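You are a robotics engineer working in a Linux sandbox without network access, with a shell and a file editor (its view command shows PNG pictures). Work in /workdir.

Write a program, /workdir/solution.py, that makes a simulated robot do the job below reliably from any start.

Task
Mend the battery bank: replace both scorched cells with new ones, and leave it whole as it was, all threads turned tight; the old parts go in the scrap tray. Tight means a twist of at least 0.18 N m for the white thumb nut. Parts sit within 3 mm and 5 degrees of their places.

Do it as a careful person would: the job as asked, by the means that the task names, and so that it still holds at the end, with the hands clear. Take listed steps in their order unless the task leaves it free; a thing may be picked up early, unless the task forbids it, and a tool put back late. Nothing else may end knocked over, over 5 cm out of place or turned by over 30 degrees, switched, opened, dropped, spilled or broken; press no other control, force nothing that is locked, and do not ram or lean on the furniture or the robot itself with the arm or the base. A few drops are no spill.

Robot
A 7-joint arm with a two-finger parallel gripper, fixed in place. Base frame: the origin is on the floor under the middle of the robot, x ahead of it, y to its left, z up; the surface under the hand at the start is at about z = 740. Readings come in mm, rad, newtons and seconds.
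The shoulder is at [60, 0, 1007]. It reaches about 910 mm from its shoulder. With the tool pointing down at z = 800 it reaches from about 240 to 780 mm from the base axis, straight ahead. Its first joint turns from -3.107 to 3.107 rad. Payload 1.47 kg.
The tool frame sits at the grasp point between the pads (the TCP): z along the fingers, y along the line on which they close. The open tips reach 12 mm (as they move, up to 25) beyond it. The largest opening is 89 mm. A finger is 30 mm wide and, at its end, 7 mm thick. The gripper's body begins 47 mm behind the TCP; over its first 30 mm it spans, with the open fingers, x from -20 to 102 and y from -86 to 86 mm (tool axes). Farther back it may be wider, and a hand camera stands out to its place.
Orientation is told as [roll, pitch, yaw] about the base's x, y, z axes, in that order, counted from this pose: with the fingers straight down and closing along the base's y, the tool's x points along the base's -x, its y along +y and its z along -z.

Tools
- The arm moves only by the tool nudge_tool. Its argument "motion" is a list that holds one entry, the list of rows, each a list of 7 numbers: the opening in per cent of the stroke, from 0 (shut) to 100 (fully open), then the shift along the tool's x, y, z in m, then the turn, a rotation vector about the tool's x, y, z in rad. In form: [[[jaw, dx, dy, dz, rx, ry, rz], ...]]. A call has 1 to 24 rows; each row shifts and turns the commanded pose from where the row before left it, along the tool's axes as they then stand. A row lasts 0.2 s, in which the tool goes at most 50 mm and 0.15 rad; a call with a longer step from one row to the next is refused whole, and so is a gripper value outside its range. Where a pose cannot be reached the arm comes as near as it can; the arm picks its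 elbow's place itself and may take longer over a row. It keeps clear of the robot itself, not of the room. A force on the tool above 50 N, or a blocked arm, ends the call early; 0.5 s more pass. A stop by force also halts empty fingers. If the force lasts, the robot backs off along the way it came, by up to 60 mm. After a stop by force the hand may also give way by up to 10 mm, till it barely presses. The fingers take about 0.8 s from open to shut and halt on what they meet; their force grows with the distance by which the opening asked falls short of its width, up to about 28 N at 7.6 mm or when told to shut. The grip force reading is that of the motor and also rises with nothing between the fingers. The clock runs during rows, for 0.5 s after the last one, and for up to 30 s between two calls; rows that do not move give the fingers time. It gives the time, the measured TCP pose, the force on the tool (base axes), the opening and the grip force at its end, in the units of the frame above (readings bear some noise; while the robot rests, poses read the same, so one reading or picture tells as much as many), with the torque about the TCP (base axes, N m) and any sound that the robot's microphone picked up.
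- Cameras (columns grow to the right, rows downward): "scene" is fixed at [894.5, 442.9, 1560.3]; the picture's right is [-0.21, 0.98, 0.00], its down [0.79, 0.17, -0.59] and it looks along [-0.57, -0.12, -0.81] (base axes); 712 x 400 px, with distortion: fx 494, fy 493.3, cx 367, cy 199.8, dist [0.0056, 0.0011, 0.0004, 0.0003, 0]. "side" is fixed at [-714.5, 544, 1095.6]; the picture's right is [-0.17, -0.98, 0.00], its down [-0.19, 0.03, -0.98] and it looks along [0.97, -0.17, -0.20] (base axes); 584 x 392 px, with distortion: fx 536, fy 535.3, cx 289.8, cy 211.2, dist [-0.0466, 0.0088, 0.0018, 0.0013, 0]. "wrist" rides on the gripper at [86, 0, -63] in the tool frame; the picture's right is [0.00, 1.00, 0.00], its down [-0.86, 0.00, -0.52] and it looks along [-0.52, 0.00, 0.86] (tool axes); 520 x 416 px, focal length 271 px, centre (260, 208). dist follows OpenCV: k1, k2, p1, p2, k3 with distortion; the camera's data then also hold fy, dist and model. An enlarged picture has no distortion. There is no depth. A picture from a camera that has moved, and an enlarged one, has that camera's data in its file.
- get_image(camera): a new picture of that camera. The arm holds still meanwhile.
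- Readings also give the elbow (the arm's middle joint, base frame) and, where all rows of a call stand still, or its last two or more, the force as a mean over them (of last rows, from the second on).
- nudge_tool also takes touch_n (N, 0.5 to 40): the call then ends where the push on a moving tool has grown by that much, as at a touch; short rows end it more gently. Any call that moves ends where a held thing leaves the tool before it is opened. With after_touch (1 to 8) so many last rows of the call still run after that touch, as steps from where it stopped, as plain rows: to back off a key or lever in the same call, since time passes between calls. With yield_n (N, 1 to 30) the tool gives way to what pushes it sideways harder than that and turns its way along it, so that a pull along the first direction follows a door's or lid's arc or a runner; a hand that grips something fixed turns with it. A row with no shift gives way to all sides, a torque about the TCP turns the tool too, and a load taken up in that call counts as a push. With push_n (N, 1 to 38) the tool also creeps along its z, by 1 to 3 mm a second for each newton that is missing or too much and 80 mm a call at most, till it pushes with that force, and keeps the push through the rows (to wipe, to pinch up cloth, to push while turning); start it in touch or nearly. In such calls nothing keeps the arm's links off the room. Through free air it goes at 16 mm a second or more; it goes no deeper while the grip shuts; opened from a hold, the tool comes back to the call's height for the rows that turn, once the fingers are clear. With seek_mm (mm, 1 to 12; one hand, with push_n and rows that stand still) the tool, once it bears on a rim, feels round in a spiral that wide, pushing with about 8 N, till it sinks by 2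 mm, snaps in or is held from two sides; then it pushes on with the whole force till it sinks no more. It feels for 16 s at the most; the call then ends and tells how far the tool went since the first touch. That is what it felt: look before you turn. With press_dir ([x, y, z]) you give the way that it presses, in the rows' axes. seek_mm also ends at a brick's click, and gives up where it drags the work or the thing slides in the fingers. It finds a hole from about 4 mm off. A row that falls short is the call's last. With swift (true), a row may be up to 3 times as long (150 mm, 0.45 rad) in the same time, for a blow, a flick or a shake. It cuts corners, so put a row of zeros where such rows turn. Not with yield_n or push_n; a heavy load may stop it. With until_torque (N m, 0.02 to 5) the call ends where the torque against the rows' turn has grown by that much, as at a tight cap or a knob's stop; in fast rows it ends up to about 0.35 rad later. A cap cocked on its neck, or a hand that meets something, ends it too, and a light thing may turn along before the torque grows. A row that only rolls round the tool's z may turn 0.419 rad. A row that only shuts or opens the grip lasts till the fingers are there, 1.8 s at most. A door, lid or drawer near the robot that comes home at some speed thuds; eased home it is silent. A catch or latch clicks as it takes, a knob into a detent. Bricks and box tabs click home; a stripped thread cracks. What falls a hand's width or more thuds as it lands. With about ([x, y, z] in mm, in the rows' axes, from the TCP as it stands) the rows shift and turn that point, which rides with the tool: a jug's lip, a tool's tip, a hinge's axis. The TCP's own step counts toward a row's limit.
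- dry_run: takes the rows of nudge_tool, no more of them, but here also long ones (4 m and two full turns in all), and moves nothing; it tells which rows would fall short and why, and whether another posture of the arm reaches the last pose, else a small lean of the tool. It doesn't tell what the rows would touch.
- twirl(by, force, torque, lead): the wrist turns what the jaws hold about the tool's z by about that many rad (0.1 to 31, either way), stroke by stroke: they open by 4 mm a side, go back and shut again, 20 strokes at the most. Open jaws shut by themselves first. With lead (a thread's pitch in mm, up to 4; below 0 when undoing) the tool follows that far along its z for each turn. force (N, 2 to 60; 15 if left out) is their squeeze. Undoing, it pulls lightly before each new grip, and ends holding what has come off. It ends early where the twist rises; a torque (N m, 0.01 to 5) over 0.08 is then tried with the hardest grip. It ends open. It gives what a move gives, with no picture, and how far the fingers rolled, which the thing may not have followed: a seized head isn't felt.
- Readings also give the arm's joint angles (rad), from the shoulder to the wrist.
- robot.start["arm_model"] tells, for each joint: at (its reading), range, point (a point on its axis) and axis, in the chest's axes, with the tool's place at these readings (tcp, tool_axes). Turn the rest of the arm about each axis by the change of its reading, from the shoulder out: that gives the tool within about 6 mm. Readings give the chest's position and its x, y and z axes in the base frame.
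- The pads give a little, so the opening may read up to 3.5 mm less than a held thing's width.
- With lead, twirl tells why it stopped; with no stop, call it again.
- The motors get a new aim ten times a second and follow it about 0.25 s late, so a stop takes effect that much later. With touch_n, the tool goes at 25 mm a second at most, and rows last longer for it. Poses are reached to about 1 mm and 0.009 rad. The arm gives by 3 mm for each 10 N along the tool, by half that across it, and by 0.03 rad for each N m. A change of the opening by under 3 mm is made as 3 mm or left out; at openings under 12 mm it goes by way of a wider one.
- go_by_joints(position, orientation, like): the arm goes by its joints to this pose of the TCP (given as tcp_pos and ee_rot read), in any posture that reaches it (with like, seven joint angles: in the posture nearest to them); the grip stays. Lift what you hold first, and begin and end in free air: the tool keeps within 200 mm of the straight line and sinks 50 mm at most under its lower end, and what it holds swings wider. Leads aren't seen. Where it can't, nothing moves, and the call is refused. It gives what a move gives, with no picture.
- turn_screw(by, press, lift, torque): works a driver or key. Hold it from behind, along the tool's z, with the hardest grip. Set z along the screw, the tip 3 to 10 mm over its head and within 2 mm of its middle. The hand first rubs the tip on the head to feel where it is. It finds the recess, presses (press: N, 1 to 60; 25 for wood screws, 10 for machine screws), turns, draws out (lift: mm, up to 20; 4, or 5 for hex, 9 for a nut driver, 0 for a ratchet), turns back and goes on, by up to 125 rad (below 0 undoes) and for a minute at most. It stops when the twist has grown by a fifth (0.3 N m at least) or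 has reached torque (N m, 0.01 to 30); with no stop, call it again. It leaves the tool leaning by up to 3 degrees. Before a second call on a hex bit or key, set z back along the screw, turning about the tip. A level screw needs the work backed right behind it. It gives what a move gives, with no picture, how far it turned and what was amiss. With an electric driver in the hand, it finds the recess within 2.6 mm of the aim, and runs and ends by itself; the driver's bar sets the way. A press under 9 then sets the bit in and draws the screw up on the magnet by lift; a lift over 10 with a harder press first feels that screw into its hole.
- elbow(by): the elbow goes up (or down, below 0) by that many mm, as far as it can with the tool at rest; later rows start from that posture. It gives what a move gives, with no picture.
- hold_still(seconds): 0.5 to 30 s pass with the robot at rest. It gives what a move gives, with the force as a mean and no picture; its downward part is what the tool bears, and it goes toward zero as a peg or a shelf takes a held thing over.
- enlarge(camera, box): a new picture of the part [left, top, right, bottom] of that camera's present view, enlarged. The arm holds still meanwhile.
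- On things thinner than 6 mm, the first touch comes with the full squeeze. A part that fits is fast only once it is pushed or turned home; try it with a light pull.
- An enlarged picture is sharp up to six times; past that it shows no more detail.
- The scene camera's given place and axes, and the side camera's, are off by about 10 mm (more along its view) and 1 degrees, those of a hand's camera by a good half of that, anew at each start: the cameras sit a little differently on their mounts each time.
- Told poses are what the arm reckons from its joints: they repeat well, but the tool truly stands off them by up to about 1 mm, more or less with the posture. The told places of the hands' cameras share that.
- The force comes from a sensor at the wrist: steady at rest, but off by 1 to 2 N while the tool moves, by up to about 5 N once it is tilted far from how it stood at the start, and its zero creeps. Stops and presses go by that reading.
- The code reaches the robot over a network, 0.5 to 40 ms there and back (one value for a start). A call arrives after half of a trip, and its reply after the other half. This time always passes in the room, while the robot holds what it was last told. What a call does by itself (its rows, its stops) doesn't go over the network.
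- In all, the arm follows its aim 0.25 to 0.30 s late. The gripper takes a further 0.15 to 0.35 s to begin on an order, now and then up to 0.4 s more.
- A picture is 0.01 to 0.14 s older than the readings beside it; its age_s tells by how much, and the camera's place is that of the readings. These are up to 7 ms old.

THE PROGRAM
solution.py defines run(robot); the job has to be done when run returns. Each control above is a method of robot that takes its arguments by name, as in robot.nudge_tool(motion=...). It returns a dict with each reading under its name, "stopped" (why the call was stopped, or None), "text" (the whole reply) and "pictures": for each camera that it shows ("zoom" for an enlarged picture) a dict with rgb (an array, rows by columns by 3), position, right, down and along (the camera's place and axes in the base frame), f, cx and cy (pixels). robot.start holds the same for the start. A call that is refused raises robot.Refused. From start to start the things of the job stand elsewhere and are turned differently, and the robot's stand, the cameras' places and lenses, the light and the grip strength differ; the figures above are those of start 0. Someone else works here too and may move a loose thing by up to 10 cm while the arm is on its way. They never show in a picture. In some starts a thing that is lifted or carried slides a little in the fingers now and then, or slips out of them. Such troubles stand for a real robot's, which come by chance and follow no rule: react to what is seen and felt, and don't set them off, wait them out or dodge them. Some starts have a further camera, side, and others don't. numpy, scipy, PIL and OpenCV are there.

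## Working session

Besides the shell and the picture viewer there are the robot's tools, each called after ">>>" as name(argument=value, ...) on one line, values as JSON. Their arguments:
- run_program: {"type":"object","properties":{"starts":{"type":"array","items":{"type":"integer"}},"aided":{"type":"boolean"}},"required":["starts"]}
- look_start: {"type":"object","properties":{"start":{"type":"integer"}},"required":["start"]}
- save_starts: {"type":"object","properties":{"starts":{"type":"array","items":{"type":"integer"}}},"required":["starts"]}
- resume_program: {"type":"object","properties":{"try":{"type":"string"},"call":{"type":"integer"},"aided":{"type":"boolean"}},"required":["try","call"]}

Start 0 reads:
clock: 0.0
tcp_pos: [154.9, 428.8, 1031.0]
ee_rot: [0.0, 0.0, -0.002]
force: [0.0, 0.0, 0.0]
moment: [0.0, 0.0, 0.0]
finger_gap: 88.7
grip_force: 0.0
joint angles: [1.323, -0.133, 0.028, 2.002, 0.003, 1.272, -1.791]
elbow: [62.0, 13.0, 1303.9]
chest position: [-0.1, 0.0, 1006.8]
chest axes: [[1.0, 0.0, 0.0], [0.0, 1.0, 0.0], [0.0, 0.0, 1.0]]
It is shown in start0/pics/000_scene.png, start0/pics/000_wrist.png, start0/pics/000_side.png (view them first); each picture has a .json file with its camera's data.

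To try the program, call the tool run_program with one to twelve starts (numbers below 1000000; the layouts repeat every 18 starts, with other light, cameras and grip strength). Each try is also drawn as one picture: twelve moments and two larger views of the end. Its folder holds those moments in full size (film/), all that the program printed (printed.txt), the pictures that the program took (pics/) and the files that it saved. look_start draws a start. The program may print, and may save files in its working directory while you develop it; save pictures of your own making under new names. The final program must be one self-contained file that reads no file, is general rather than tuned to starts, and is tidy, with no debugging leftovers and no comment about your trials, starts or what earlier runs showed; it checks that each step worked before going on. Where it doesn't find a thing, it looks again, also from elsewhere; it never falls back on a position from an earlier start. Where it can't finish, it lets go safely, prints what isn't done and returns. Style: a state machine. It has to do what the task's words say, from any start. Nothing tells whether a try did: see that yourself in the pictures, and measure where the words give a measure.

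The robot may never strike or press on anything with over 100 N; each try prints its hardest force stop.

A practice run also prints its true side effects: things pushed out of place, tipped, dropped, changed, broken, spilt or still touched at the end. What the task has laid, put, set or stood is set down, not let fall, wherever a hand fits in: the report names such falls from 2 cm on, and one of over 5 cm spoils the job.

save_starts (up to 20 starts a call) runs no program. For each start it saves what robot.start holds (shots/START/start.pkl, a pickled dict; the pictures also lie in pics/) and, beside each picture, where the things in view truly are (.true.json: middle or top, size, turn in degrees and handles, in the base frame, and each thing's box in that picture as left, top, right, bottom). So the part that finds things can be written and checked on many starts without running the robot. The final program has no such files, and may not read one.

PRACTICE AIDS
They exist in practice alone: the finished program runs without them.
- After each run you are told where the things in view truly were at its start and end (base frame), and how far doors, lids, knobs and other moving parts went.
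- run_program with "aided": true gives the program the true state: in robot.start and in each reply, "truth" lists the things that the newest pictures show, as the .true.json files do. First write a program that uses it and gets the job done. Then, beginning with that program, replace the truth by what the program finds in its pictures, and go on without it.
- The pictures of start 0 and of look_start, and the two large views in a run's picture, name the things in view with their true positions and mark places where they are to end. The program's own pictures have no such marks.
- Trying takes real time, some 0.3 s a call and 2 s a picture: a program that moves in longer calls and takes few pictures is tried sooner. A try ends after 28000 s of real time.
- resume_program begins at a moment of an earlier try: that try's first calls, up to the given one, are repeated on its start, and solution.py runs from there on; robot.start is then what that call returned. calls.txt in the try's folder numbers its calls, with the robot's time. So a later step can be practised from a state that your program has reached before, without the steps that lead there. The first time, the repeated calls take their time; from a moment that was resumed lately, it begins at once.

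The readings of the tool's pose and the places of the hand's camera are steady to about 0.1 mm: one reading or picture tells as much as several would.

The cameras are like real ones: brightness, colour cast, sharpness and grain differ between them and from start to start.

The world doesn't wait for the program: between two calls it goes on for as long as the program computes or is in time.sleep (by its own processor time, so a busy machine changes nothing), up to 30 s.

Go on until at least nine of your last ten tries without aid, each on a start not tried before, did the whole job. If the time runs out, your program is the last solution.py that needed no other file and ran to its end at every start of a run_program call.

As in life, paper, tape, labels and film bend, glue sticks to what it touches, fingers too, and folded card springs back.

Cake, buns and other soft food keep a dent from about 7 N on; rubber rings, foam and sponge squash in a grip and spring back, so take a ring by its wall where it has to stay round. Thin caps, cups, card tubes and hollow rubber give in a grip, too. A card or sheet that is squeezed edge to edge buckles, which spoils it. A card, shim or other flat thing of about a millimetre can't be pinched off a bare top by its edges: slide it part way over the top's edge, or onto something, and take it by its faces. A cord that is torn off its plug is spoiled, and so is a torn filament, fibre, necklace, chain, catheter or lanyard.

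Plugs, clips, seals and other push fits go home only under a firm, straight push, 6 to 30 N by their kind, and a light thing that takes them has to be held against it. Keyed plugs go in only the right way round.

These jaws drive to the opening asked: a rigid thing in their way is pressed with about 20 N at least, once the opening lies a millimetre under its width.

```bash
cd /workdir; ls -laR . | head -50; cat start0/pics/*.json; nproc; python3 -V
```

```text
.:
total 16
drwxr-xr-x  4 agent agent 4096 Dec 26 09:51 .
drwxr-xr-x 22 root  root  4096 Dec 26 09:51 ..
drwxr-xr-x  2 agent agent 4096 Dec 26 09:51 pics
drwxr-xr-x  3 agent agent 4096 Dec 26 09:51 start0

./pics:
total 8
drwxr-xr-x 2 agent agent 4096 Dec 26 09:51 .
drwxr-xr-x 4 agent agent 4096 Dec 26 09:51 ..

./start0:
total 12
drwxr-xr-x 3 agent agent 4096 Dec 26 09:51 .
drwxr-xr-x 4 agent agent 4096 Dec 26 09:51 ..
drwxr-xr-x 2 agent agent 4096 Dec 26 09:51 pics

./start0/pics:
total 1032
drwxr-xr-x 2 agent agent   4096 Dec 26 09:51 .
drwxr-xr-x 3 agent agent   4096 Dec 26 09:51 ..
-rw-r--r-- 1 agent agent    270 Jan  1  1970 000_scene.json
-rw-r--r-- 1 agent agent 418431 Jan  1  1970 000_scene.png
-rw-r--r-- 1 agent agent    276 Jan  1  1970 000_side.json
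-rw-r--r-- 1 agent agent 302511 Jan  1  1970 000_side.png
-rw-r--r-- 1 agent agent    194 Jan  1  1970 000_wrist.json
-rw-r--r-- 1 agent agent 307898 Jan  1  1970 000_wrist.png
{"position": [894.5, 442.9, 1560.3], "right": [-0.2087, 0.978, 0.0], "down": [0.7917, 0.169, -0.587], "along": [-0.5741, -0.1225, -0.8096], "f": 494.0, "cx": 367.0, "cy": 199.8, "fy": 493.3, "dist": [0.0056, 0.0011, 0.0004, 0.0003, 0], "model": "radial", "age_s": 0.083}{"position": [-714.5, 544.0, 1095.6], "right": [-0.1746, -0.9846, 0.0], "down": [-0.1935, 0.0343, -0.9805], "along": [0.9655, -0.1712, -0.1965], "f": 536.0, "cx": 289.8, "cy": 211.2, "fy": 535.3, "dist": [-0.0466, 0.0088, 0.0018, 0.0013, 0], "model": "radial", "age_s": 0.094}{"position": [69.1, 428.9, 1094.3], "right": [0.0013, 1.0, -0.0011], "down": [0.8556, -0.0006, 0.5177], "along": [0.5177, -0.0016, -0.8556], "f": 271.1, "cx": 260.0, "cy": 208.0, "age_s": 0.107}2
Python 3.13.15
```

View /workdir/start0/pics/000_scene.png

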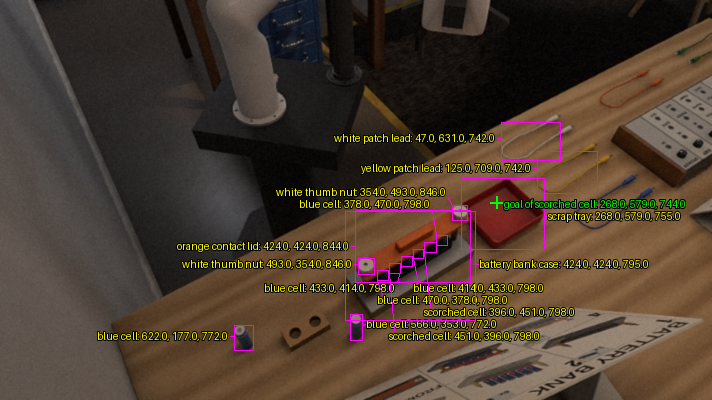

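View /workdir/start0/pics/000_wrist.png

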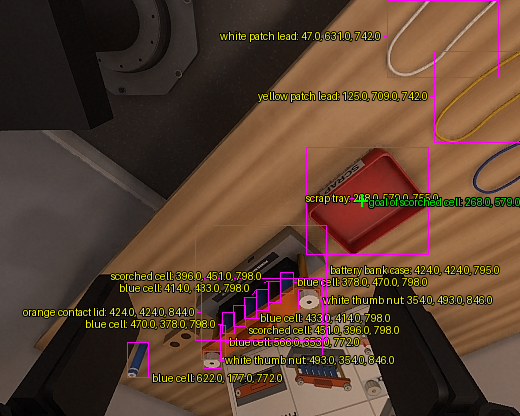

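View /workdir/start0/pics/000_side.png

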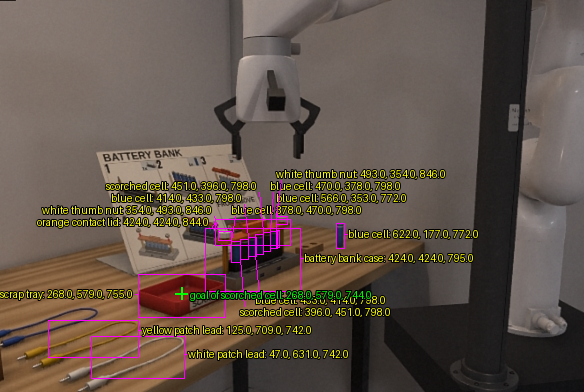

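>>> save_starts(starts=[0,1,2,3,4,5,6,7,8,9,10,11,12,13,14,15,16,17])

```text
shots/0: start.pkl, pics/000_scene.true.json, pics/000_wrist.true.json, pics/000_side.true.json
shots/1: start.pkl, pics/000_scene.true.json, pics/000_wrist.true.json, pics/000_side.true.json
shots/2: start.pkl, pics/000_scene.true.json, pics/000_wrist.true.json, pics/000_side.true.json
shots/3: start.pkl, pics/000_scene.true.json, pics/000_wrist.true.json, pics/000_side.true.json
shots/4: start.pkl, pics/000_scene.true.json, pics/000_wrist.true.json, pics/000_side.true.json
shots/5: start.pkl, pics/000_scene.true.json, pics/000_wrist.true.json, pics/000_side.true.json
shots/6: start.pkl, pics/000_scene.true.json, pics/000_wrist.true.json, pics/000_side.true.json
shots/7: start.pkl, pics/000_scene.true.json, pics/000_wrist.true.json, pics/000_side.true.json
shots/8: start.pkl, pics/000_scene.true.json, pics/000_wrist.true.json, pics/000_side.true.json
shots/9: start.pkl, pics/000_scene.true.json, pics/000_wrist.true.json, pics/000_side.true.json
shots/10: start.pkl, pics/000_scene.true.json, pics/000_wrist.true.json, pics/000_side.true.json
shots/11: start.pkl, pics/000_scene.true.json, pics/000_wrist.true.json, pics/000_side.true.json
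shots/12: start.pkl, pics/000_scene.true.json, pics/000_wrist.true.json, pics/000_side.true.json
shots/13: start.pkl, pics/000_scene.true.json, pics/000_wrist.true.json, pics/000_side.true.json
shots/14: start.pkl, pics/000_scene.true.json, pics/000_wrist.true.json, pics/000_side.true.json
shots/15: start.pkl, pics/000_scene.true.json, pics/000_wrist.true.json, pics/000_side.true.json
shots/16: start.pkl, pics/000_scene.true.json, pics/000_wrist.true.json, pics/000_side.true.json
shots/17: start.pkl, pics/000_scene.true.json, pics/000_wrist.true.json, pics/000_side.true.json
```

```bash
cd /workdir; ls -R shots/0; cat shots/0/pics/000_scene.true.json; echo; python3 -c "
import pickle
s=pickle.load(open('shots/0/start.pkl','rb'))
for k,v in s.items():
    if k=='pictures':
        for c,p in v.items(): print(c,{a:(b if a!='rgb' else b.shape) for a,b in p.items()})
    else: print(k,v)
"
```

```text
shots/0:
pics
start.pkl

shots/0/pics:
000_scene.json
000_scene.png
000_scene.true.json
000_side.json
000_side.png
000_side.true.json
000_wrist.json
000_wrist.png
000_wrist.true.json
{"time_s": 0.0, "things": [{"name": "blue cell", "centre": [378.0, 470.0, 798.0], "size": [18.0, 18.0, 65.0], "yaw": -45.0, "tilt": 0, "foot_top_z": [766.0, 831.0], "box": [436, 235, 447, 245]}, {"name": "blue cell", "centre": [566.0, 353.0, 772.0], "size": [18.0, 18.0, 65.0], "yaw": 104.0, "tilt": 0, "foot_top_z": [740.0, 805.0], "box": [350, 314, 362, 340]}, {"name": "blue cell", "centre": [414.0, 433.0, 798.0], "size": [18.0, 18.0, 65.0], "yaw": -45.0, "tilt": 0, "foot_top_z": [766.0, 831.0], "box": [413, 249, 423, 258]}, {"name": "blue cell", "centre": [433.0, 414.0, 798.0], "size": [18.0, 18.0, 65.0], "yaw": -45.0, "tilt": 0, "foot_top_z": [766.0, 831.0], "box": [401, 256, 412, 266]}, {"name":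 "blue cell", "centre": [622.0, 177.0, 772.0], "size": [18.0, 18.0, 65.0], "yaw": 6.0, "tilt": 0, "foot_top_z": [740.0, 805.0], "box": [234, 325, 253, 350]}, {"name": "blue cell", "centre": [470.0, 378.0, 798.0], "size": [18.0, 18.0, 65.0], "yaw": -45.0, "tilt": 0, "foot_top_z": [766.0, 831.0], "box": [377, 270, 388, 280]}, {"name": "orange contact lid", "centre": [424.0, 424.0, 844.0], "size": [222.0, 36.0, 26.0], "yaw": -45.0, "tilt": 0, "foot_top_z": [831.0, 857.0], "box": [355, 210, 470, 282]}, {"name": "white thumb nut", "centre": [354.0, 493.0, 846.0], "size": [26.0, 26.0, 15.0], "yaw": -45.0, "tilt": 0, "foot_top_z": [839.0, 854.0], "box": [452, 205, 467, 220]}, {"name": "white thumb nut", "centre": [493.0, 354.0, 846.0], "size": [26.0, 26.0, 15.0], "yaw": -45.0, "tilt": 0, "foot_top_z": [839.0, 854.0], "box": [358, 258, 374, 274]}, {"name": "scorched cell", "centre": [396.0, 451.0, 798.0], "size": [18.0, 18.0, 65.0], "yaw": -45.0, "tilt": 0, "foot_top_z": [766.0, 831.0], "box": [424, 242, 436, 252]}, {"name": "scorched cell", "centre": [451.0, 396.0, 798.0], "size": [18.0, 18.0, 65.0], "yaw": -45.0, "tilt": 0, "foot_top_z": [766.0, 831.0], "box": [389, 263, 400, 273]}, {"name": "scrap tray", "top": [268.0, 579.0, 744.0], "size": [124.0, 104.0], "yaw": -45.0}, {"name": "scrap tray", "centre": [268.0, 579.0, 755.0], "size": [130.0, 110.0, 30.0], "yaw": -45.0, "tilt": 0, "foot_top_z": [740.0, 770.0], "box": [461, 178, 544, 249]}, {"name": "white patch lead", "centre": [47.0, 631.0, 742.0], "corners": [[-24.0, 672.0, 745.0], [82.0, 575.0, 742.0], [104.0, 599.0, 742.0], [6.0, 701.0, 745.0]], "top_z": 745.0, "box": [501, 122, 560, 160]}, {"name": "battery bank case", "centre": [424.0, 424.0, 795.0], "size": [230.0, 84.0, 110.0], "yaw": -45.0, "tilt": 0, "foot_top_z": [740.0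, 850.0], "box": [345, 211, 475, 320]}, {"name": "yellow patch lead", "centre": [125.0, 709.0, 742.0], "corners": [[54.0, 750.0, 745.0], [160.0, 653.0, 742.0], [182.0, 682.0, 742.0], [83.0, 779.0, 745.0]], "top_z": 745.0, "box": [537, 151, 597, 193]}]}
stopped None
text clock: 0.0
tcp_pos: [154.9, 428.8, 1031.0]
ee_rot: [0.0, 0.0, -0.002]
force: [0.0, 0.0, 0.0]
moment: [0.0, 0.0, 0.0]
finger_gap: 88.7
grip_force: 0.0
joint angles: [1.323, -0.133, 0.028, 2.002, 0.003, 1.272, -1.791]
elbow: [62.0, 13.0, 1303.9]
chest position: [-0.1, 0.0, 1006.8]
chest axes: [[1.0, 0.0, 0.0], [0.0, 1.0, 0.0], [0.0, 0.0, 1.0]]
clock 0.0
tcp_pos [154.9, 428.8, 1031.0]
ee_rot [0.0, 0.0, -0.002]
force [0.0, 0.0, 0.0]
moment [0.0, 0.0, 0.0]
finger_gap 88.7
grip_force 0.0
joint angles [1.323, -0.133, 0.028, 2.002, 0.003, 1.272, -1.791]
elbow [62.0, 13.0, 1303.9]
chest position [-0.1, 0.0, 1006.8]
chest axes [[1.0, 0.0, 0.0], [0.0, 1.0, 0.0], [0.0, 0.0, 1.0]]
scene {'position': array([ 894.5,  442.9, 1560.3]), 'right': array([-0.2087,  0.978 ,  0.    ]), 'down': array([ 0.7917,  0.169 , -0.587 ]), 'along': array([-0.5741, -0.1225, -0.8096]), 'f': 494.0, 'cx': 367.0, 'cy': 199.8, 'fy': 493.3, 'dist': array([0.0056, 0.0011, 0.0004, 0.0003, 0.    ]), 'model': 'radial', 'age_s': 0.083, 'rgb': (400, 712, 3)}
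wrist {'position': array([  69.1,  428.9, 1094.3]), 'right': array([ 0.0013,  1.    , -0.0011]), 'down': array([ 8.556e-01, -6.000e-04,  5.177e-01]), 'along': array([ 0.5177, -0.0016, -0.8556]), 'f': 271.1, 'cx': 260.0, 'cy': 208.0, 'age_s': 0.107, 'rgb': (416, 520, 3)}
side {'position': array([-714.5,  544. , 1095.6]), 'right': array([-0.1746, -0.9846,  0.    ]), 'down': array([-0.1935,  0.0343, -0.9805]), 'along': array([ 0.9655, -0.1712, -0.1965]), 'f': 536.0, 'cx': 289.8, 'cy': 211.2, 'fy': 535.3, 'dist': array([-0.0466,  0.0088,  0.0018,  0.0013,  0.    ]), 'model': 'radial', 'age_s': 0.094, 'rgb': (392, 584, 3)}
arm_model {'at': [1.32366, -0.13352, 0.02775, 2.00224, 0.00349, 1.27287, -1.79053], 'range': [[-3.05433, 3.05433], [-2.02458, 2.05949], [-3.05433, 3.05433], [-0.05236, 3.15905], [-3.05433, 3.05433], [-1.65806, 3.10669], [-3.05433, 3.05433]], 'point': [[60.0, 0.0, 0.0], [60.0, 0.0, 0.0], [50.5, -37.8, 290.4], [61.8, 13.0, 297.4], [138.2, 354.7, 270.9], [138.2, 354.7, 270.9], [154.8, 428.8, 173.9]], 'axis': [[0.0, 0.0, 1.0], [-0.9696, 0.2446, 0.0], [-0.0326, -0.129, 0.9911], [-0.976, 0.2179, -0.0037], [0.2093, 0.9327, -0.2936], [-0.9758, 0.2189, -0.0003], [0.0003, -0.0002, -1.0]], 'slides': [False, False, False, False, False, False, False], 'tcp': [154.9, 428.8, 24.1], 'tool_axes': [[-1.0, 0.001, -0.0003], [0.001, 1.0, -0.0002], [0.0003, -0.0002, -1.0]]}
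```

```bash
cd /workdir; python3 -c "
import pickle,json,glob
for i in range(18):
    s=pickle.load(open(f'shots/{i}/start.pkl','rb'))
    print('==',i,s['tcp_pos'],s['ee_rot'],s['joint angles'],s['chest position'],list(s['pictures']), s['pictures']['scene']['position'], s['pictures']['scene']['rgb'].shape, s['pictures']['wrist']['rgb'].shape, s['pictures']['wrist']['f'])
    th={}
    for f in glob.glob(f'shots/{i}/pics/*.true.json'):
        for t in json.load(open(f))['things']:
            if 'centre' in t: th[(t['name'],tuple(t['centre']))]=t
    for k in sorted(th):
        t=th[k]
        print('   ',t['name'],t['centre'],t.get('size'),t.get('yaw'),t.get('tilt'))
"
python3 -c "
from PIL import Image
for c,(w,h) in dict(scene=(712,400),wrist=(520,416)).items():
  for b in range(2):
    im=Image.new('RGB',(w*3,h*3))
    for i in range(9):
        im.paste(Image.open(f'/workdir/shots/{b*9+i}/pics/000_{c}.png').resize((w,h)),((i%3)*w,(i//3)*h))
    im.save(f'/tmp/m_{c}{b}.png')
"
```

```text
== 0 [154.9, 428.8, 1031.0] [0.0, 0.0, -0.002] [1.323, -0.133, 0.028, 2.002, 0.003, 1.272, -1.791] [-0.1, 0.0, 1006.8] ['scene', 'wrist', 'side'] [ 894.5  442.9 1560.3] (400, 712, 3) (416, 520, 3) 271.1
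    battery bank case [424.0, 424.0, 795.0] [230.0, 84.0, 110.0] -45.0 0
    blue cell [378.0, 470.0, 798.0] [18.0, 18.0, 65.0] -45.0 0
    blue cell [414.0, 433.0, 798.0] [18.0, 18.0, 65.0] -45.0 0
    blue cell [433.0, 414.0, 798.0] [18.0, 18.0, 65.0] -45.0 0
    blue cell [470.0, 378.0, 798.0] [18.0, 18.0, 65.0] -45.0 0
    blue cell [566.0, 353.0, 772.0] [18.0, 18.0, 65.0] 104.0 0
    blue cell [622.0, 177.0, 772.0] [18.0, 18.0, 65.0] 6.0 0
    orange contact lid [424.0, 424.0, 844.0] [222.0, 36.0, 26.0] -45.0 0
    scorched cell [396.0, 451.0, 798.0] [18.0, 18.0, 65.0] -45.0 0
    scorched cell [451.0, 396.0, 798.0] [18.0, 18.0, 65.0] -45.0 0
    scrap tray [268.0, 579.0, 755.0] [130.0, 110.0, 30.0] -45.0 0
    white patch lead [47.0, 631.0, 742.0] None None None
    white thumb nut [354.0, 493.0, 846.0] [26.0, 26.0, 15.0] -45.0 0
    white thumb nut [493.0, 354.0, 846.0] [26.0, 26.0, 15.0] -45.0 0
    yellow patch lead [125.0, 709.0, 742.0] None None None
== 1 [300.6, 310.1, 1032.8] [0.0, -0.002, 0.0] [0.899, -0.291, 0.01, 2.15, 0.002, 1.283, -2.234] [0.2, 0.1, 1007.0] ['scene', 'wrist', 'side'] [-525.1  544.1 1446.1] (400, 712, 3) (416, 520, 3) 271.1
    battery bank case [494.0, 353.0, 795.0] [230.0, 84.0, 110.0] -45.0 0
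    blue cell [448.0, 399.0, 798.0] [18.0, 18.0, 65.0] -45.0 0
    blue cell [485.0, 362.0, 798.0] [18.0, 18.0, 65.0] -45.0 0
    blue cell [503.0, 344.0, 798.0] [18.0, 18.0, 65.0] -45.0 0
    blue cell [524.0, 443.0, 772.0] [18.0, 18.0, 65.0] -27.0 0
    blue cell [540.0, 307.0, 798.0] [18.0, 18.0, 65.0] -45.0 0
    blue cell [619.0, 270.0, 772.0] [18.0, 18.0, 65.0] 28.0 0
    orange contact lid [494.0, 353.0, 844.0] [222.0, 36.0, 26.0] -45.0 0
    scorched cell [467.0, 380.0, 798.0] [18.0, 18.0, 65.0] -45.0 0
    scorched cell [522.0, 325.0, 798.0] [18.0, 18.0, 65.0] -45.0 0
    scrap tray [339.0, 508.0, 755.0] [130.0, 110.0, 30.0] -45.0 0
    white patch lead [118.0, 560.0, 742.0] None None None
    white thumb nut [425.0, 422.0, 846.0] [26.0, 26.0, 15.0] -45.0 0
    white thumb nut [564.0, 284.0, 846.0] [26.0, 26.0, 15.0] -45.0 0
    yellow patch lead [195.0, 638.0, 742.0] None None None
== 2 [411.8, 319.1, 1045.8] [0.0, 0.0, 0.0] [0.731, -0.017, 0.005, 1.834, 0.0, 1.323, -2.405] [0.3, 0.2, 1007.1] ['scene', 'wrist', 'side'] [-323.3  552.4 1373.3] (400, 712, 3) (416, 520, 3) 271.1
    battery bank case [353.0, 424.0, 795.0] [230.0, 84.0, 110.0] -45.0 0
    blue cell [307.0, 470.0, 798.0] [18.0, 18.0, 65.0] -45.0 0
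    blue cell [344.0, 433.0, 798.0] [18.0, 18.0, 65.0] -45.0 0
    blue cell [362.0, 414.0, 798.0] [18.0, 18.0, 65.0] -45.0 0
    blue cell [399.0, 378.0, 798.0] [18.0, 18.0, 65.0] -45.0 0
    blue cell [441.0, 460.0, 772.0] [18.0, 18.0, 65.0] -27.0 0
    blue cell [614.0, 330.0, 772.0] [18.0, 18.0, 65.0] 178.0 0
    cell holder [508.0, 268.0, 750.0] [76.0, 36.0, 20.0] -45.0 0
    leaflet [491.0, 622.0, 873.0] [420.0, 193.0, 265.0] -50.0 0
    orange contact lid [353.0, 424.0, 844.0] [222.0, 36.0, 26.0] -45.0 0
    scorched cell [325.0, 451.0, 798.0] [18.0, 18.0, 65.0] -45.0 0
    scorched cell [380.0, 396.0, 798.0] [18.0, 18.0, 65.0] -45.0 0
    scrap tray [197.0, 579.0, 755.0] [130.0, 110.0, 30.0] -45.0 0
    white thumb nut [284.0, 493.0, 846.0] [26.0, 26.0, 15.0] -45.0 0
    white thumb nut [422.0, 354.0, 846.0] [26.0, 26.0, 15.0] -45.0 0
== 3 [446.1, 121.4, 1027.0] [0.0, 0.002, -0.002] [1.175, -0.354, -0.754, 2.121, -0.25, 1.295, -2.618] [-0.0, 0.1, 1007.1] ['scene', 'wrist', 'side'] [  35.1  713.9 1556.3] (400, 712, 3) (416, 520, 3) 271.1
    battery bank case [749.0, 0.0, 795.0] [230.0, 84.0, 110.0] -90.0 0
    blue cell [647.0, -62.0, 772.0] [18.0, 18.0, 65.0] 144.0 0
    blue cell [749.0, -65.0, 798.0] [18.0, 18.0, 65.0] -90.0 0
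    blue cell [749.0, -13.0, 798.0] [18.0, 18.0, 65.0] -90.0 0
    blue cell [749.0, 13.0, 798.0] [18.0, 18.0, 65.0] -90.0 0
    blue cell [749.0, 65.0, 798.0] [18.0, 18.0, 65.0] -90.0 0
    blue cell [873.0, -162.0, 772.0] [18.0, 18.0, 65.0] 130.0 0
    orange contact lid [749.0, 0.0, 844.0] [222.0, 36.0, 26.0] -90.0 0
    scorched cell [749.0, -39.0, 798.0] [18.0, 18.0, 65.0] -90.0 0
    scorched cell [749.0, 39.0, 798.0] [18.0, 18.0, 65.0] -90.0 0
    scrap tray [749.0, 220.0, 755.0] [130.0, 110.0, 30.0] -90.0 0
    white patch lead [629.0, 413.0, 742.0] None None None
    white thumb nut [749.0, -98.0, 846.0] [26.0, 26.0, 15.0] -90.0 0
    white thumb nut [749.0, 98.0, 846.0] [26.0, 26.0, 15.0] -90.0 0
== 4 [380.9, 114.2, 1100.1] [0.0, 0.0, 0.0] [1.058, -0.552, -0.515, 2.087, -0.26, 1.545, -2.525] [-0.3, -0.0, 1007.1] ['scene', 'wrist', 'side'] [-225.7  408.3 1416.6] (400, 712, 3) (416, 520, 3) 271.1
    blue cell [342.0, 505.0, 798.0] [18.0, 18.0, 65.0] -45.0 0
    blue cell [379.0, 468.0, 798.0] [18.0, 18.0, 65.0] -45.0 0
    blue cell [397.0, 450.0, 798.0] [18.0, 18.0, 65.0] -45.0 0
    blue cell [434.0, 413.0, 798.0] [18.0, 18.0, 65.0] -45.0 0
    blue cell [588.0, 178.0, 772.0] [18.0, 18.0, 65.0] 42.0 0
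    blue cell [634.0, 266.0, 772.0] [18.0, 18.0, 65.0] -26.0 0
    cell holder [544.0, 303.0, 750.0] [76.0, 36.0, 20.0] -45.0 0
    orange contact lid [388.0, 459.0, 844.0] [222.0, 36.0, 26.0] -45.0 0
    scorched cell [361.0, 486.0, 798.0] [18.0, 18.0, 65.0] -45.0 0
    scorched cell [416.0, 431.0, 798.0] [18.0, 18.0, 65.0] -45.0 0
    white thumb nut [319.0, 528.0, 846.0] [26.0, 26.0, 15.0] -45.0 0
    white thumb nut [458.0, 390.0, 846.0] [26.0, 26.0, 15.0] -45.0 0
== 5 [81.0, 452.3, 1075.4] [0.0, 0.0, -0.002] [1.517, -0.089, 0.007, 1.831, 0.0, 1.401, -1.616] [0.0, -0.1, 1007.0] ['scene', 'wrist', 'side'] [-214.4  741.1 1449.4] (400, 712, 3) (416, 520, 3) 271.1
    battery bank case [388.0, 530.0, 795.0] [230.0, 84.0, 110.0] -45.0 0
    blue cell [342.0, 576.0, 798.0] [18.0, 18.0, 65.0] -45.0 0
    blue cell [379.0, 539.0, 798.0] [18.0, 18.0, 65.0] -45.0 0
    blue cell [397.0, 520.0, 798.0] [18.0, 18.0, 65.0] -45.0 0
    blue cell [434.0, 484.0, 798.0] [18.0, 18.0, 65.0] -45.0 0
    blue cell [590.0, 502.0, 772.0] [18.0, 18.0, 65.0] -173.0 0
    blue cell [683.0, 466.0, 772.0] [18.0, 18.0, 65.0] 179.0 0
    orange contact lid [388.0, 530.0, 844.0] [222.0, 36.0, 26.0] -45.0 0
    scorched cell [361.0, 557.0, 798.0] [18.0, 18.0, 65.0] -45.0 0
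    scorched cell [416.0, 502.0, 798.0] [18.0, 18.0, 65.0] -45.0 0
    scrap tray [233.0, 685.0, 755.0] [130.0, 110.0, 30.0] -45.0 0
    white patch lead [12.0, 737.0, 742.0] None None None
    white thumb nut [319.0, 599.0, 846.0] [26.0, 26.0, 15.0] -45.0 0
    white thumb nut [458.0, 460.0, 846.0] [26.0, 26.0, 15.0] -45.0 0
== 6 [113.4, 359.9, 1075.1] [0.0, 0.0, -0.001] [1.417, -0.389, 0.005, 2.115, 0.002, 1.415, -1.719] [-0.0, -0.2, 1007.1] ['scene', 'wrist', 'side'] [-361.7  466.5 1187.9] (400, 712, 3) (416, 520, 3) 271.1
    battery bank case [424.0, 424.0, 795.0] [230.0, 84.0, 110.0] -45.0 0
    blue cell [378.0, 470.0, 798.0] [18.0, 18.0, 65.0] -45.0 0
    blue cell [414.0, 433.0, 798.0] [18.0, 18.0, 65.0] -45.0 0
    blue cell [433.0, 414.0, 798.0] [18.0, 18.0, 65.0] -45.0 0
    blue cell [470.0, 378.0, 798.0] [18.0, 18.0, 65.0] -45.0 0
    blue cell [551.0, 231.0, 772.0] [18.0, 18.0, 65.0] -40.0 0
    blue cell [674.0, 218.0, 772.0] [18.0, 18.0, 65.0] 38.0 0
    orange contact lid [424.0, 424.0, 844.0] [222.0, 36.0, 26.0] -45.0 0
    scorched cell [396.0, 451.0, 798.0] [18.0, 18.0, 65.0] -45.0 0
    scorched cell [451.0, 396.0, 798.0] [18.0, 18.0, 65.0] -45.0 0
    scrap tray [268.0, 579.0, 755.0] [130.0, 110.0, 30.0] -45.0 0
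    white patch lead [47.0, 631.0, 742.0] None None None
    white thumb nut [354.0, 493.0, 846.0] [26.0, 26.0, 15.0] -45.0 0
    white thumb nut [493.0, 354.0, 846.0] [26.0, 26.0, 15.0] -45.0 0
== 7 [3.9, 385.4, 1062.3] [0.0, 0.0, -0.002] [1.698, -0.305, 0.016, 2.079, 0.005, 1.367, -1.429] [-0.1, 0.1, 1007.1] ['scene', 'wrist', 'side'] [ 327.7  931.7 1457.3] (400, 712, 3) (416, 520, 3) 271.1
    blue cell [321.0, 233.0, 772.0] [18.0, 18.0, 65.0] 170.0 0
    blue cell [342.0, 434.0, 798.0] [18.0, 18.0, 65.0] -45.0 0
    blue cell [379.0, 397.0, 798.0] [18.0, 18.0, 65.0] -45.0 0
    blue cell [397.0, 379.0, 798.0] [18.0, 18.0, 65.0] -45.0 0
    blue cell [434.0, 342.0, 798.0] [18.0, 18.0, 65.0] -45.0 0
    blue cell [487.0, 143.0, 772.0] [18.0, 18.0, 65.0] -118.0 0
    orange contact lid [388.0, 388.0, 844.0] [222.0, 36.0, 26.0] -45.0 0
    scorched cell [361.0, 416.0, 798.0] [18.0, 18.0, 65.0] -45.0 0
    scorched cell [416.0, 361.0, 798.0] [18.0, 18.0, 65.0] -45.0 0
    scrap tray [233.0, 544.0, 755.0] [130.0, 110.0, 30.0] -45.0 0
    white patch lead [12.0, 596.0, 742.0] None None None
    white plug [-76.0, 653.0, 746.0] [11.0, 11.0, 48.0] -135.0 90
    white plug [-46.0, 682.0, 746.0] [11.0, 11.0, 48.0] 45.0 90
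    white thumb nut [319.0, 457.0, 846.0] [26.0, 26.0, 15.0] -45.0 0
    white thumb nut [458.0, 319.0, 846.0] [26.0, 26.0, 15.0] -45.0 0
== 8 [296.9, 325.7, 1079.3] [0.002, -0.002, -0.002] [0.922, -0.258, 0.017, 1.99, 0.003, 1.408, -2.203] [0.1, -0.0, 1006.9] ['scene', 'wrist', 'side'] [ -66.2  603.1 1516. ] (400, 712, 3) (416, 520, 3) 271.1
    battery bank case [530.0, 459.0, 795.0] [230.0, 84.0, 110.0] -45.0 0
    blue cell [484.0, 505.0, 798.0] [18.0, 18.0, 65.0] -45.0 0
    blue cell [520.0, 468.0, 798.0] [18.0, 18.0, 65.0] -45.0 0
    blue cell [539.0, 450.0, 798.0] [18.0, 18.0, 65.0] -45.0 0
    blue cell [574.0, 317.0, 772.0] [18.0, 18.0, 65.0] -58.0 0
    blue cell [576.0, 413.0, 798.0] [18.0, 18.0, 65.0] -45.0 0
    blue cell [698.0, 500.0, 772.0] [18.0, 18.0, 65.0] 117.0 0
    orange contact lid [530.0, 459.0, 844.0] [222.0, 36.0, 26.0] -45.0 0
    scorched cell [502.0, 486.0, 798.0] [18.0, 18.0, 65.0] -45.0 0
    scorched cell [557.0, 431.0, 798.0] [18.0, 18.0, 65.0] -45.0 0
    scrap tray [374.0, 614.0, 755.0] [130.0, 110.0, 30.0] -45.0 0
    white thumb nut [460.0, 528.0, 846.0] [26.0, 26.0, 15.0] -45.0 0
    white thumb nut [599.0, 390.0, 846.0] [26.0, 26.0, 15.0] -45.0 0
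== 9 [382.2, 361.8, 1037.3] [0.0, 0.0, 0.0] [0.829, 0.016, 0.012, 1.82, 0.0, 1.304, -2.299] [0.1, 0.2, 1006.8] ['scene', 'wrist', 'side'] [-477.6  568.1 1174. ] (400, 712, 3) (416, 520, 3) 271.1
    blue cell [410.0, -137.0, 772.0] [18.0, 18.0, 65.0] 62.0 0
    blue cell [549.0, 35.0, 798.0] [18.0, 18.0, 65.0] -90.0 0
    blue cell [549.0, 87.0, 798.0] [18.0, 18.0, 65.0] -90.0 0
    blue cell [549.0, 113.0, 798.0] [18.0, 18.0, 65.0] -90.0 0
    blue cell [549.0, 165.0, 798.0] [18.0, 18.0, 65.0] -90.0 0
    blue cell [667.0, -134.0, 772.0] [18.0, 18.0, 65.0] -162.0 0
    orange contact lid [549.0, 100.0, 844.0] [222.0, 36.0, 26.0] -90.0 0
    scorched cell [549.0, 61.0, 798.0] [18.0, 18.0, 65.0] -90.0 0
    scorched cell [549.0, 139.0, 798.0] [18.0, 18.0, 65.0] -90.0 0
    scrap tray [549.0, 320.0, 755.0] [130.0, 110.0, 30.0] -90.0 0
    white patch lead [429.0, 513.0, 742.0] None None None
    white plug [408.0, 615.0, 746.0] [11.0, 11.0, 48.0] -180.0 90
    white thumb nut [549.0, 2.0, 846.0] [26.0, 26.0, 15.0] -90.0 0
    white thumb nut [549.0, 198.0, 846.0] [26.0, 26.0, 15.0] -90.0 0
    yellow patch lead [539.0, 513.0, 742.0] None None None
== 10 [410.0, 88.0, 1043.5] [0.0, 0.0, 0.0] [1.496, -0.778, -0.888, 2.175, -0.578, 1.532, -2.339] [0.1, 0.1, 1007.1] ['scene', 'wrist', 'side'] [-374.   487.6 1814.1] (400, 712, 3) (416, 520, 3) 271.1
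    blue cell [342.0, 505.0, 798.0] [18.0, 18.0, 65.0] -45.0 0
    blue cell [379.0, 468.0, 798.0] [18.0, 18.0, 65.0] -45.0 0
    blue cell [397.0, 450.0, 798.0] [18.0, 18.0, 65.0] -45.0 0
    blue cell [434.0, 413.0, 798.0] [18.0, 18.0, 65.0] -45.0 0
    blue cell [460.0, 297.0, 772.0] [18.0, 18.0, 65.0] -63.0 0
    blue cell [550.0, 448.0, 772.0] [18.0, 18.0, 65.0] -78.0 0
    cell holder [544.0, 303.0, 750.0] [76.0, 36.0, 20.0] -45.0 0
    orange contact lid [388.0, 459.0, 844.0] [222.0, 36.0, 26.0] -45.0 0
    scorched cell [361.0, 486.0, 798.0] [18.0, 18.0, 65.0] -45.0 0
    scorched cell [416.0, 431.0, 798.0] [18.0, 18.0, 65.0] -45.0 0
    white thumb nut [319.0, 528.0, 846.0] [26.0, 26.0, 15.0] -45.0 0
    white thumb nut [458.0, 390.0, 846.0] [26.0, 26.0, 15.0] -45.0 0
== 11 [409.6, 202.2, 1111.6] [0.0, -0.002, 0.0] [1.213, -0.297, -0.569, 1.878, -0.161, 1.517, -2.47] [-0.1, 0.0, 1007.0] ['scene', 'wrist', 'side'] [-437.3  263.5 1602.2] (400, 712, 3) (416, 520, 3) 271.1
    battery bank case [494.0, 353.0, 795.0] [230.0, 84.0, 110.0] -45.0 0
    blue cell [448.0, 399.0, 798.0] [18.0, 18.0, 65.0] -45.0 0
    blue cell [485.0, 362.0, 798.0] [18.0, 18.0, 65.0] -45.0 0
    blue cell [503.0, 344.0, 798.0] [18.0, 18.0, 65.0] -45.0 0
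    blue cell [513.0, 94.0, 772.0] [18.0, 18.0, 65.0] 117.0 0
    blue cell [540.0, 307.0, 798.0] [18.0, 18.0, 65.0] -45.0 0
    blue cell [660.0, 299.0, 772.0] [18.0, 18.0, 65.0] -59.0 0
    cell holder [650.0, 197.0, 750.0] [76.0, 36.0, 20.0] -45.0 0
    orange contact lid [494.0, 353.0, 844.0] [222.0, 36.0, 26.0] -45.0 0
    scorched cell [467.0, 380.0, 798.0] [18.0, 18.0, 65.0] -45.0 0
    scorched cell [522.0, 325.0, 798.0] [18.0, 18.0, 65.0] -45.0 0
    white thumb nut [425.0, 422.0, 846.0] [26.0, 26.0, 15.0] -45.0 0
    white thumb nut [564.0, 284.0, 846.0] [26.0, 26.0, 15.0] -45.0 0
== 12 [344.7, 146.9, 1097.5] [0.0, 0.0, 0.0] [1.091, -0.6, -0.428, 2.149, -0.236, 1.55, -2.407] [0.1, -0.0, 1007.0] ['scene', 'wrist', 'side'] [ 310.9 -278.5 1212.8] (400, 712, 3) (416, 520, 3) 271.1
    battery bank case [459.0, 388.0, 795.0] [230.0, 84.0, 110.0] -45.0 0
    blue cell [413.0, 434.0, 798.0] [18.0, 18.0, 65.0] -45.0 0
    blue cell [416.0, 205.0, 772.0] [18.0, 18.0, 65.0] 98.0 0
    blue cell [450.0, 397.0, 798.0] [18.0, 18.0, 65.0] -45.0 0
    blue cell [468.0, 379.0, 798.0] [18.0, 18.0, 65.0] -45.0 0
    blue cell [505.0, 342.0, 798.0] [18.0, 18.0, 65.0] -45.0 0
    blue cell [506.0, 448.0, 772.0] [18.0, 18.0, 65.0] 142.0 0
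    cell holder [614.0, 233.0, 750.0] [76.0, 36.0, 20.0] -45.0 0
    orange contact lid [459.0, 388.0, 844.0] [222.0, 36.0, 26.0] -45.0 0
    scorched cell [431.0, 416.0, 798.0] [18.0, 18.0, 65.0] -45.0 0
    scorched cell [486.0, 361.0, 798.0] [18.0, 18.0, 65.0] -45.0 0
    white thumb nut [390.0, 457.0, 846.0] [26.0, 26.0, 15.0] -45.0 0
    white thumb nut [528.0, 319.0, 846.0] [26.0, 26.0, 15.0] -45.0 0
== 13 [406.8, 78.6, 1089.3] [-0.002, 0.0, 0.001] [1.478, -0.759, -0.827, 2.054, -0.534, 1.648, -2.377] [-0.1, -0.2, 1006.9] ['scene', 'wrist', 'side'] [-327.8  629.1 1401.5] (400, 712, 3) (416, 520, 3) 271.1
    blue cell [342.0, 505.0, 798.0] [18.0, 18.0, 65.0] -45.0 0
    blue cell [357.0, 351.0, 772.0] [18.0, 18.0, 65.0] -94.0 0
    blue cell [379.0, 468.0, 798.0] [18.0, 18.0, 65.0] -45.0 0
    blue cell [397.0, 450.0, 798.0] [18.0, 18.0, 65.0] -45.0 0
    blue cell [434.0, 413.0, 798.0] [18.0, 18.0, 65.0] -45.0 0
    blue cell [597.0, 332.0, 772.0] [18.0, 18.0, 65.0] -36.0 0
    cell holder [544.0, 303.0, 750.0] [76.0, 36.0, 20.0] -45.0 0
    orange contact lid [388.0, 459.0, 844.0] [222.0, 36.0, 26.0] -45.0 0
    scorched cell [361.0, 486.0, 798.0] [18.0, 18.0, 65.0] -45.0 0
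    scorched cell [416.0, 431.0, 798.0] [18.0, 18.0, 65.0] -45.0 0
    white thumb nut [319.0, 528.0, 846.0] [26.0, 26.0, 15.0] -45.0 0
    white thumb nut [458.0, 390.0, 846.0] [26.0, 26.0, 15.0] -45.0 0
== 14 [390.4, 30.0, 1049.0] [0.0, 0.0, -0.002] [1.285, -0.86, -0.801, 2.234, -0.576, 1.585, -2.457] [0.1, -0.1, 1006.9] ['scene', 'wrist', 'side'] [-604.4  741.1 1547.7] (400, 712, 3) (416, 520, 3) 271.1
    blue cell [413.0, 576.0, 798.0] [18.0, 18.0, 65.0] -45.0 0
    blue cell [450.0, 539.0, 798.0] [18.0, 18.0, 65.0] -45.0 0
    blue cell [468.0, 520.0, 798.0] [18.0, 18.0, 65.0] -45.0 0
    blue cell [505.0, 484.0, 798.0] [18.0, 18.0, 65.0] -45.0 0
    blue cell [610.0, 465.0, 772.0] [18.0, 18.0, 65.0] 135.0 0
    blue cell [682.0, 327.0, 772.0] [18.0, 18.0, 65.0] 85.0 0
    orange contact lid [459.0, 530.0, 844.0] [222.0, 36.0, 26.0] -45.0 0
    scorched cell [431.0, 557.0, 798.0] [18.0, 18.0, 65.0] -45.0 0
    scorched cell [486.0, 502.0, 798.0] [18.0, 18.0, 65.0] -45.0 0
    white thumb nut [390.0, 599.0, 846.0] [26.0, 26.0, 15.0] -45.0 0
    white thumb nut [528.0, 460.0, 846.0] [26.0, 26.0, 15.0] -45.0 0
== 15 [269.8, 354.0, 1080.4] [0.0, 0.0, 0.0] [1.03, -0.227, 0.005, 1.955, 0.002, 1.414, -2.108] [-0.0, -0.0, 1006.9] ['scene', 'wrist', 'side'] [-398.5  676.  1766.3] (400, 712, 3) (416, 520, 3) 271.1
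    battery bank case [353.0, 494.0, 795.0] [230.0, 84.0, 110.0] -45.0 0
    blue cell [233.0, 408.0, 772.0] [18.0, 18.0, 65.0] -62.0 0
    blue cell [307.0, 540.0, 798.0] [18.0, 18.0, 65.0] -45.0 0
    blue cell [344.0, 503.0, 798.0] [18.0, 18.0, 65.0] -45.0 0
    blue cell [362.0, 485.0, 798.0] [18.0, 18.0, 65.0] -45.0 0
    blue cell [399.0, 448.0, 798.0] [18.0, 18.0, 65.0] -45.0 0
    blue cell [553.0, 469.0, 772.0] [18.0, 18.0, 65.0] 64.0 0
    cell holder [508.0, 339.0, 750.0] [76.0, 36.0, 20.0] -45.0 0
    orange contact lid [353.0, 494.0, 844.0] [222.0, 36.0, 26.0] -45.0 0
    scorched cell [325.0, 522.0, 798.0] [18.0, 18.0, 65.0] -45.0 0
    scorched cell [380.0, 467.0, 798.0] [18.0, 18.0, 65.0] -45.0 0
    white thumb nut [284.0, 564.0, 846.0] [26.0, 26.0, 15.0] -45.0 0
    white thumb nut [422.0, 425.0, 846.0] [26.0, 26.0, 15.0] -45.0 0
== 16 [21.0, 458.0, 1035.5] [-0.002, 0.0, 0.0] [1.644, -0.065, 0.012, 1.918, 0.0, 1.29, -1.487] [0.2, -0.1, 1006.9] ['scene', 'wrist', 'side'] [ -98.4  480.3 1623.1] (400, 712, 3) (416, 520, 3) 271.1
    blue cell [278.0, 344.0, 772.0] [18.0, 18.0, 65.0] -86.0 0
    blue cell [378.0, 470.0, 798.0] [18.0, 18.0, 65.0] -45.0 0
    blue cell [414.0, 433.0, 798.0] [18.0, 18.0, 65.0] -45.0 0
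    blue cell [433.0, 414.0, 798.0] [18.0, 18.0, 65.0] -45.0 0
    blue cell [470.0, 378.0, 798.0] [18.0, 18.0, 65.0] -45.0 0
    blue cell [609.0, 129.0, 772.0] [18.0, 18.0, 65.0] 130.0 0
    orange contact lid [424.0, 424.0, 844.0] [222.0, 36.0, 26.0] -45.0 0
    scorched cell [396.0, 451.0, 798.0] [18.0, 18.0, 65.0] -45.0 0
    scorched cell [451.0, 396.0, 798.0] [18.0, 18.0, 65.0] -45.0 0
    scrap tray [268.0, 579.0, 755.0] [130.0, 110.0, 30.0] -45.0 0
    white patch lead [47.0, 631.0, 742.0] None None None
    white plug [-40.0, 688.0, 746.0] [11.0, 11.0, 48.0] -135.0 90
    white plug [-11.0, 718.0, 746.0] [11.0, 11.0, 48.0] 45.0 90
    white thumb nut [354.0, 493.0, 846.0] [26.0, 26.0, 15.0] -45.0 0
    white thumb nut [493.0, 354.0, 846.0] [26.0, 26.0, 15.0] -45.0 0
== 17 [435.9, -123.3, 1106.6] [0.0, 0.0, 0.0] [-0.618, -0.281, 0.25, 1.922, 0.07, 1.494, 2.759] [0.2, -0.1, 1006.9] ['scene', 'wrist', 'side'] [ 288.3  960.7 1512.5] (400, 712, 3) (416, 520, 3) 271.1
    blue cell [632.0, -196.0, 772.0] [18.0, 18.0, 65.0] 148.0 0
    blue cell [699.0, -15.0, 798.0] [18.0, 18.0, 65.0] -90.0 0
    blue cell [699.0, 37.0, 798.0] [18.0, 18.0, 65.0] -90.0 0
    blue cell [699.0, 63.0, 798.0] [18.0, 18.0, 65.0] -90.0 0
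    blue cell [699.0, 115.0, 798.0] [18.0, 18.0, 65.0] -90.0 0
    blue cell [874.0, 94.0, 772.0] [18.0, 18.0, 65.0] 99.0 0
    cell holder [699.0, -170.0, 750.0] [76.0, 36.0, 20.0] -90.0 0
    orange contact lid [699.0, 50.0, 844.0] [222.0, 36.0, 26.0] -90.0 0
    scorched cell [699.0, 11.0, 798.0] [18.0, 18.0, 65.0] -90.0 0
    scorched cell [699.0, 89.0, 798.0] [18.0, 18.0, 65.0] -90.0 0
    white thumb nut [699.0, -48.0, 846.0] [26.0, 26.0, 15.0] -90.0 0
    white thumb nut [699.0, 148.0, 846.0] [26.0, 26.0, 15.0] -90.0 0
```

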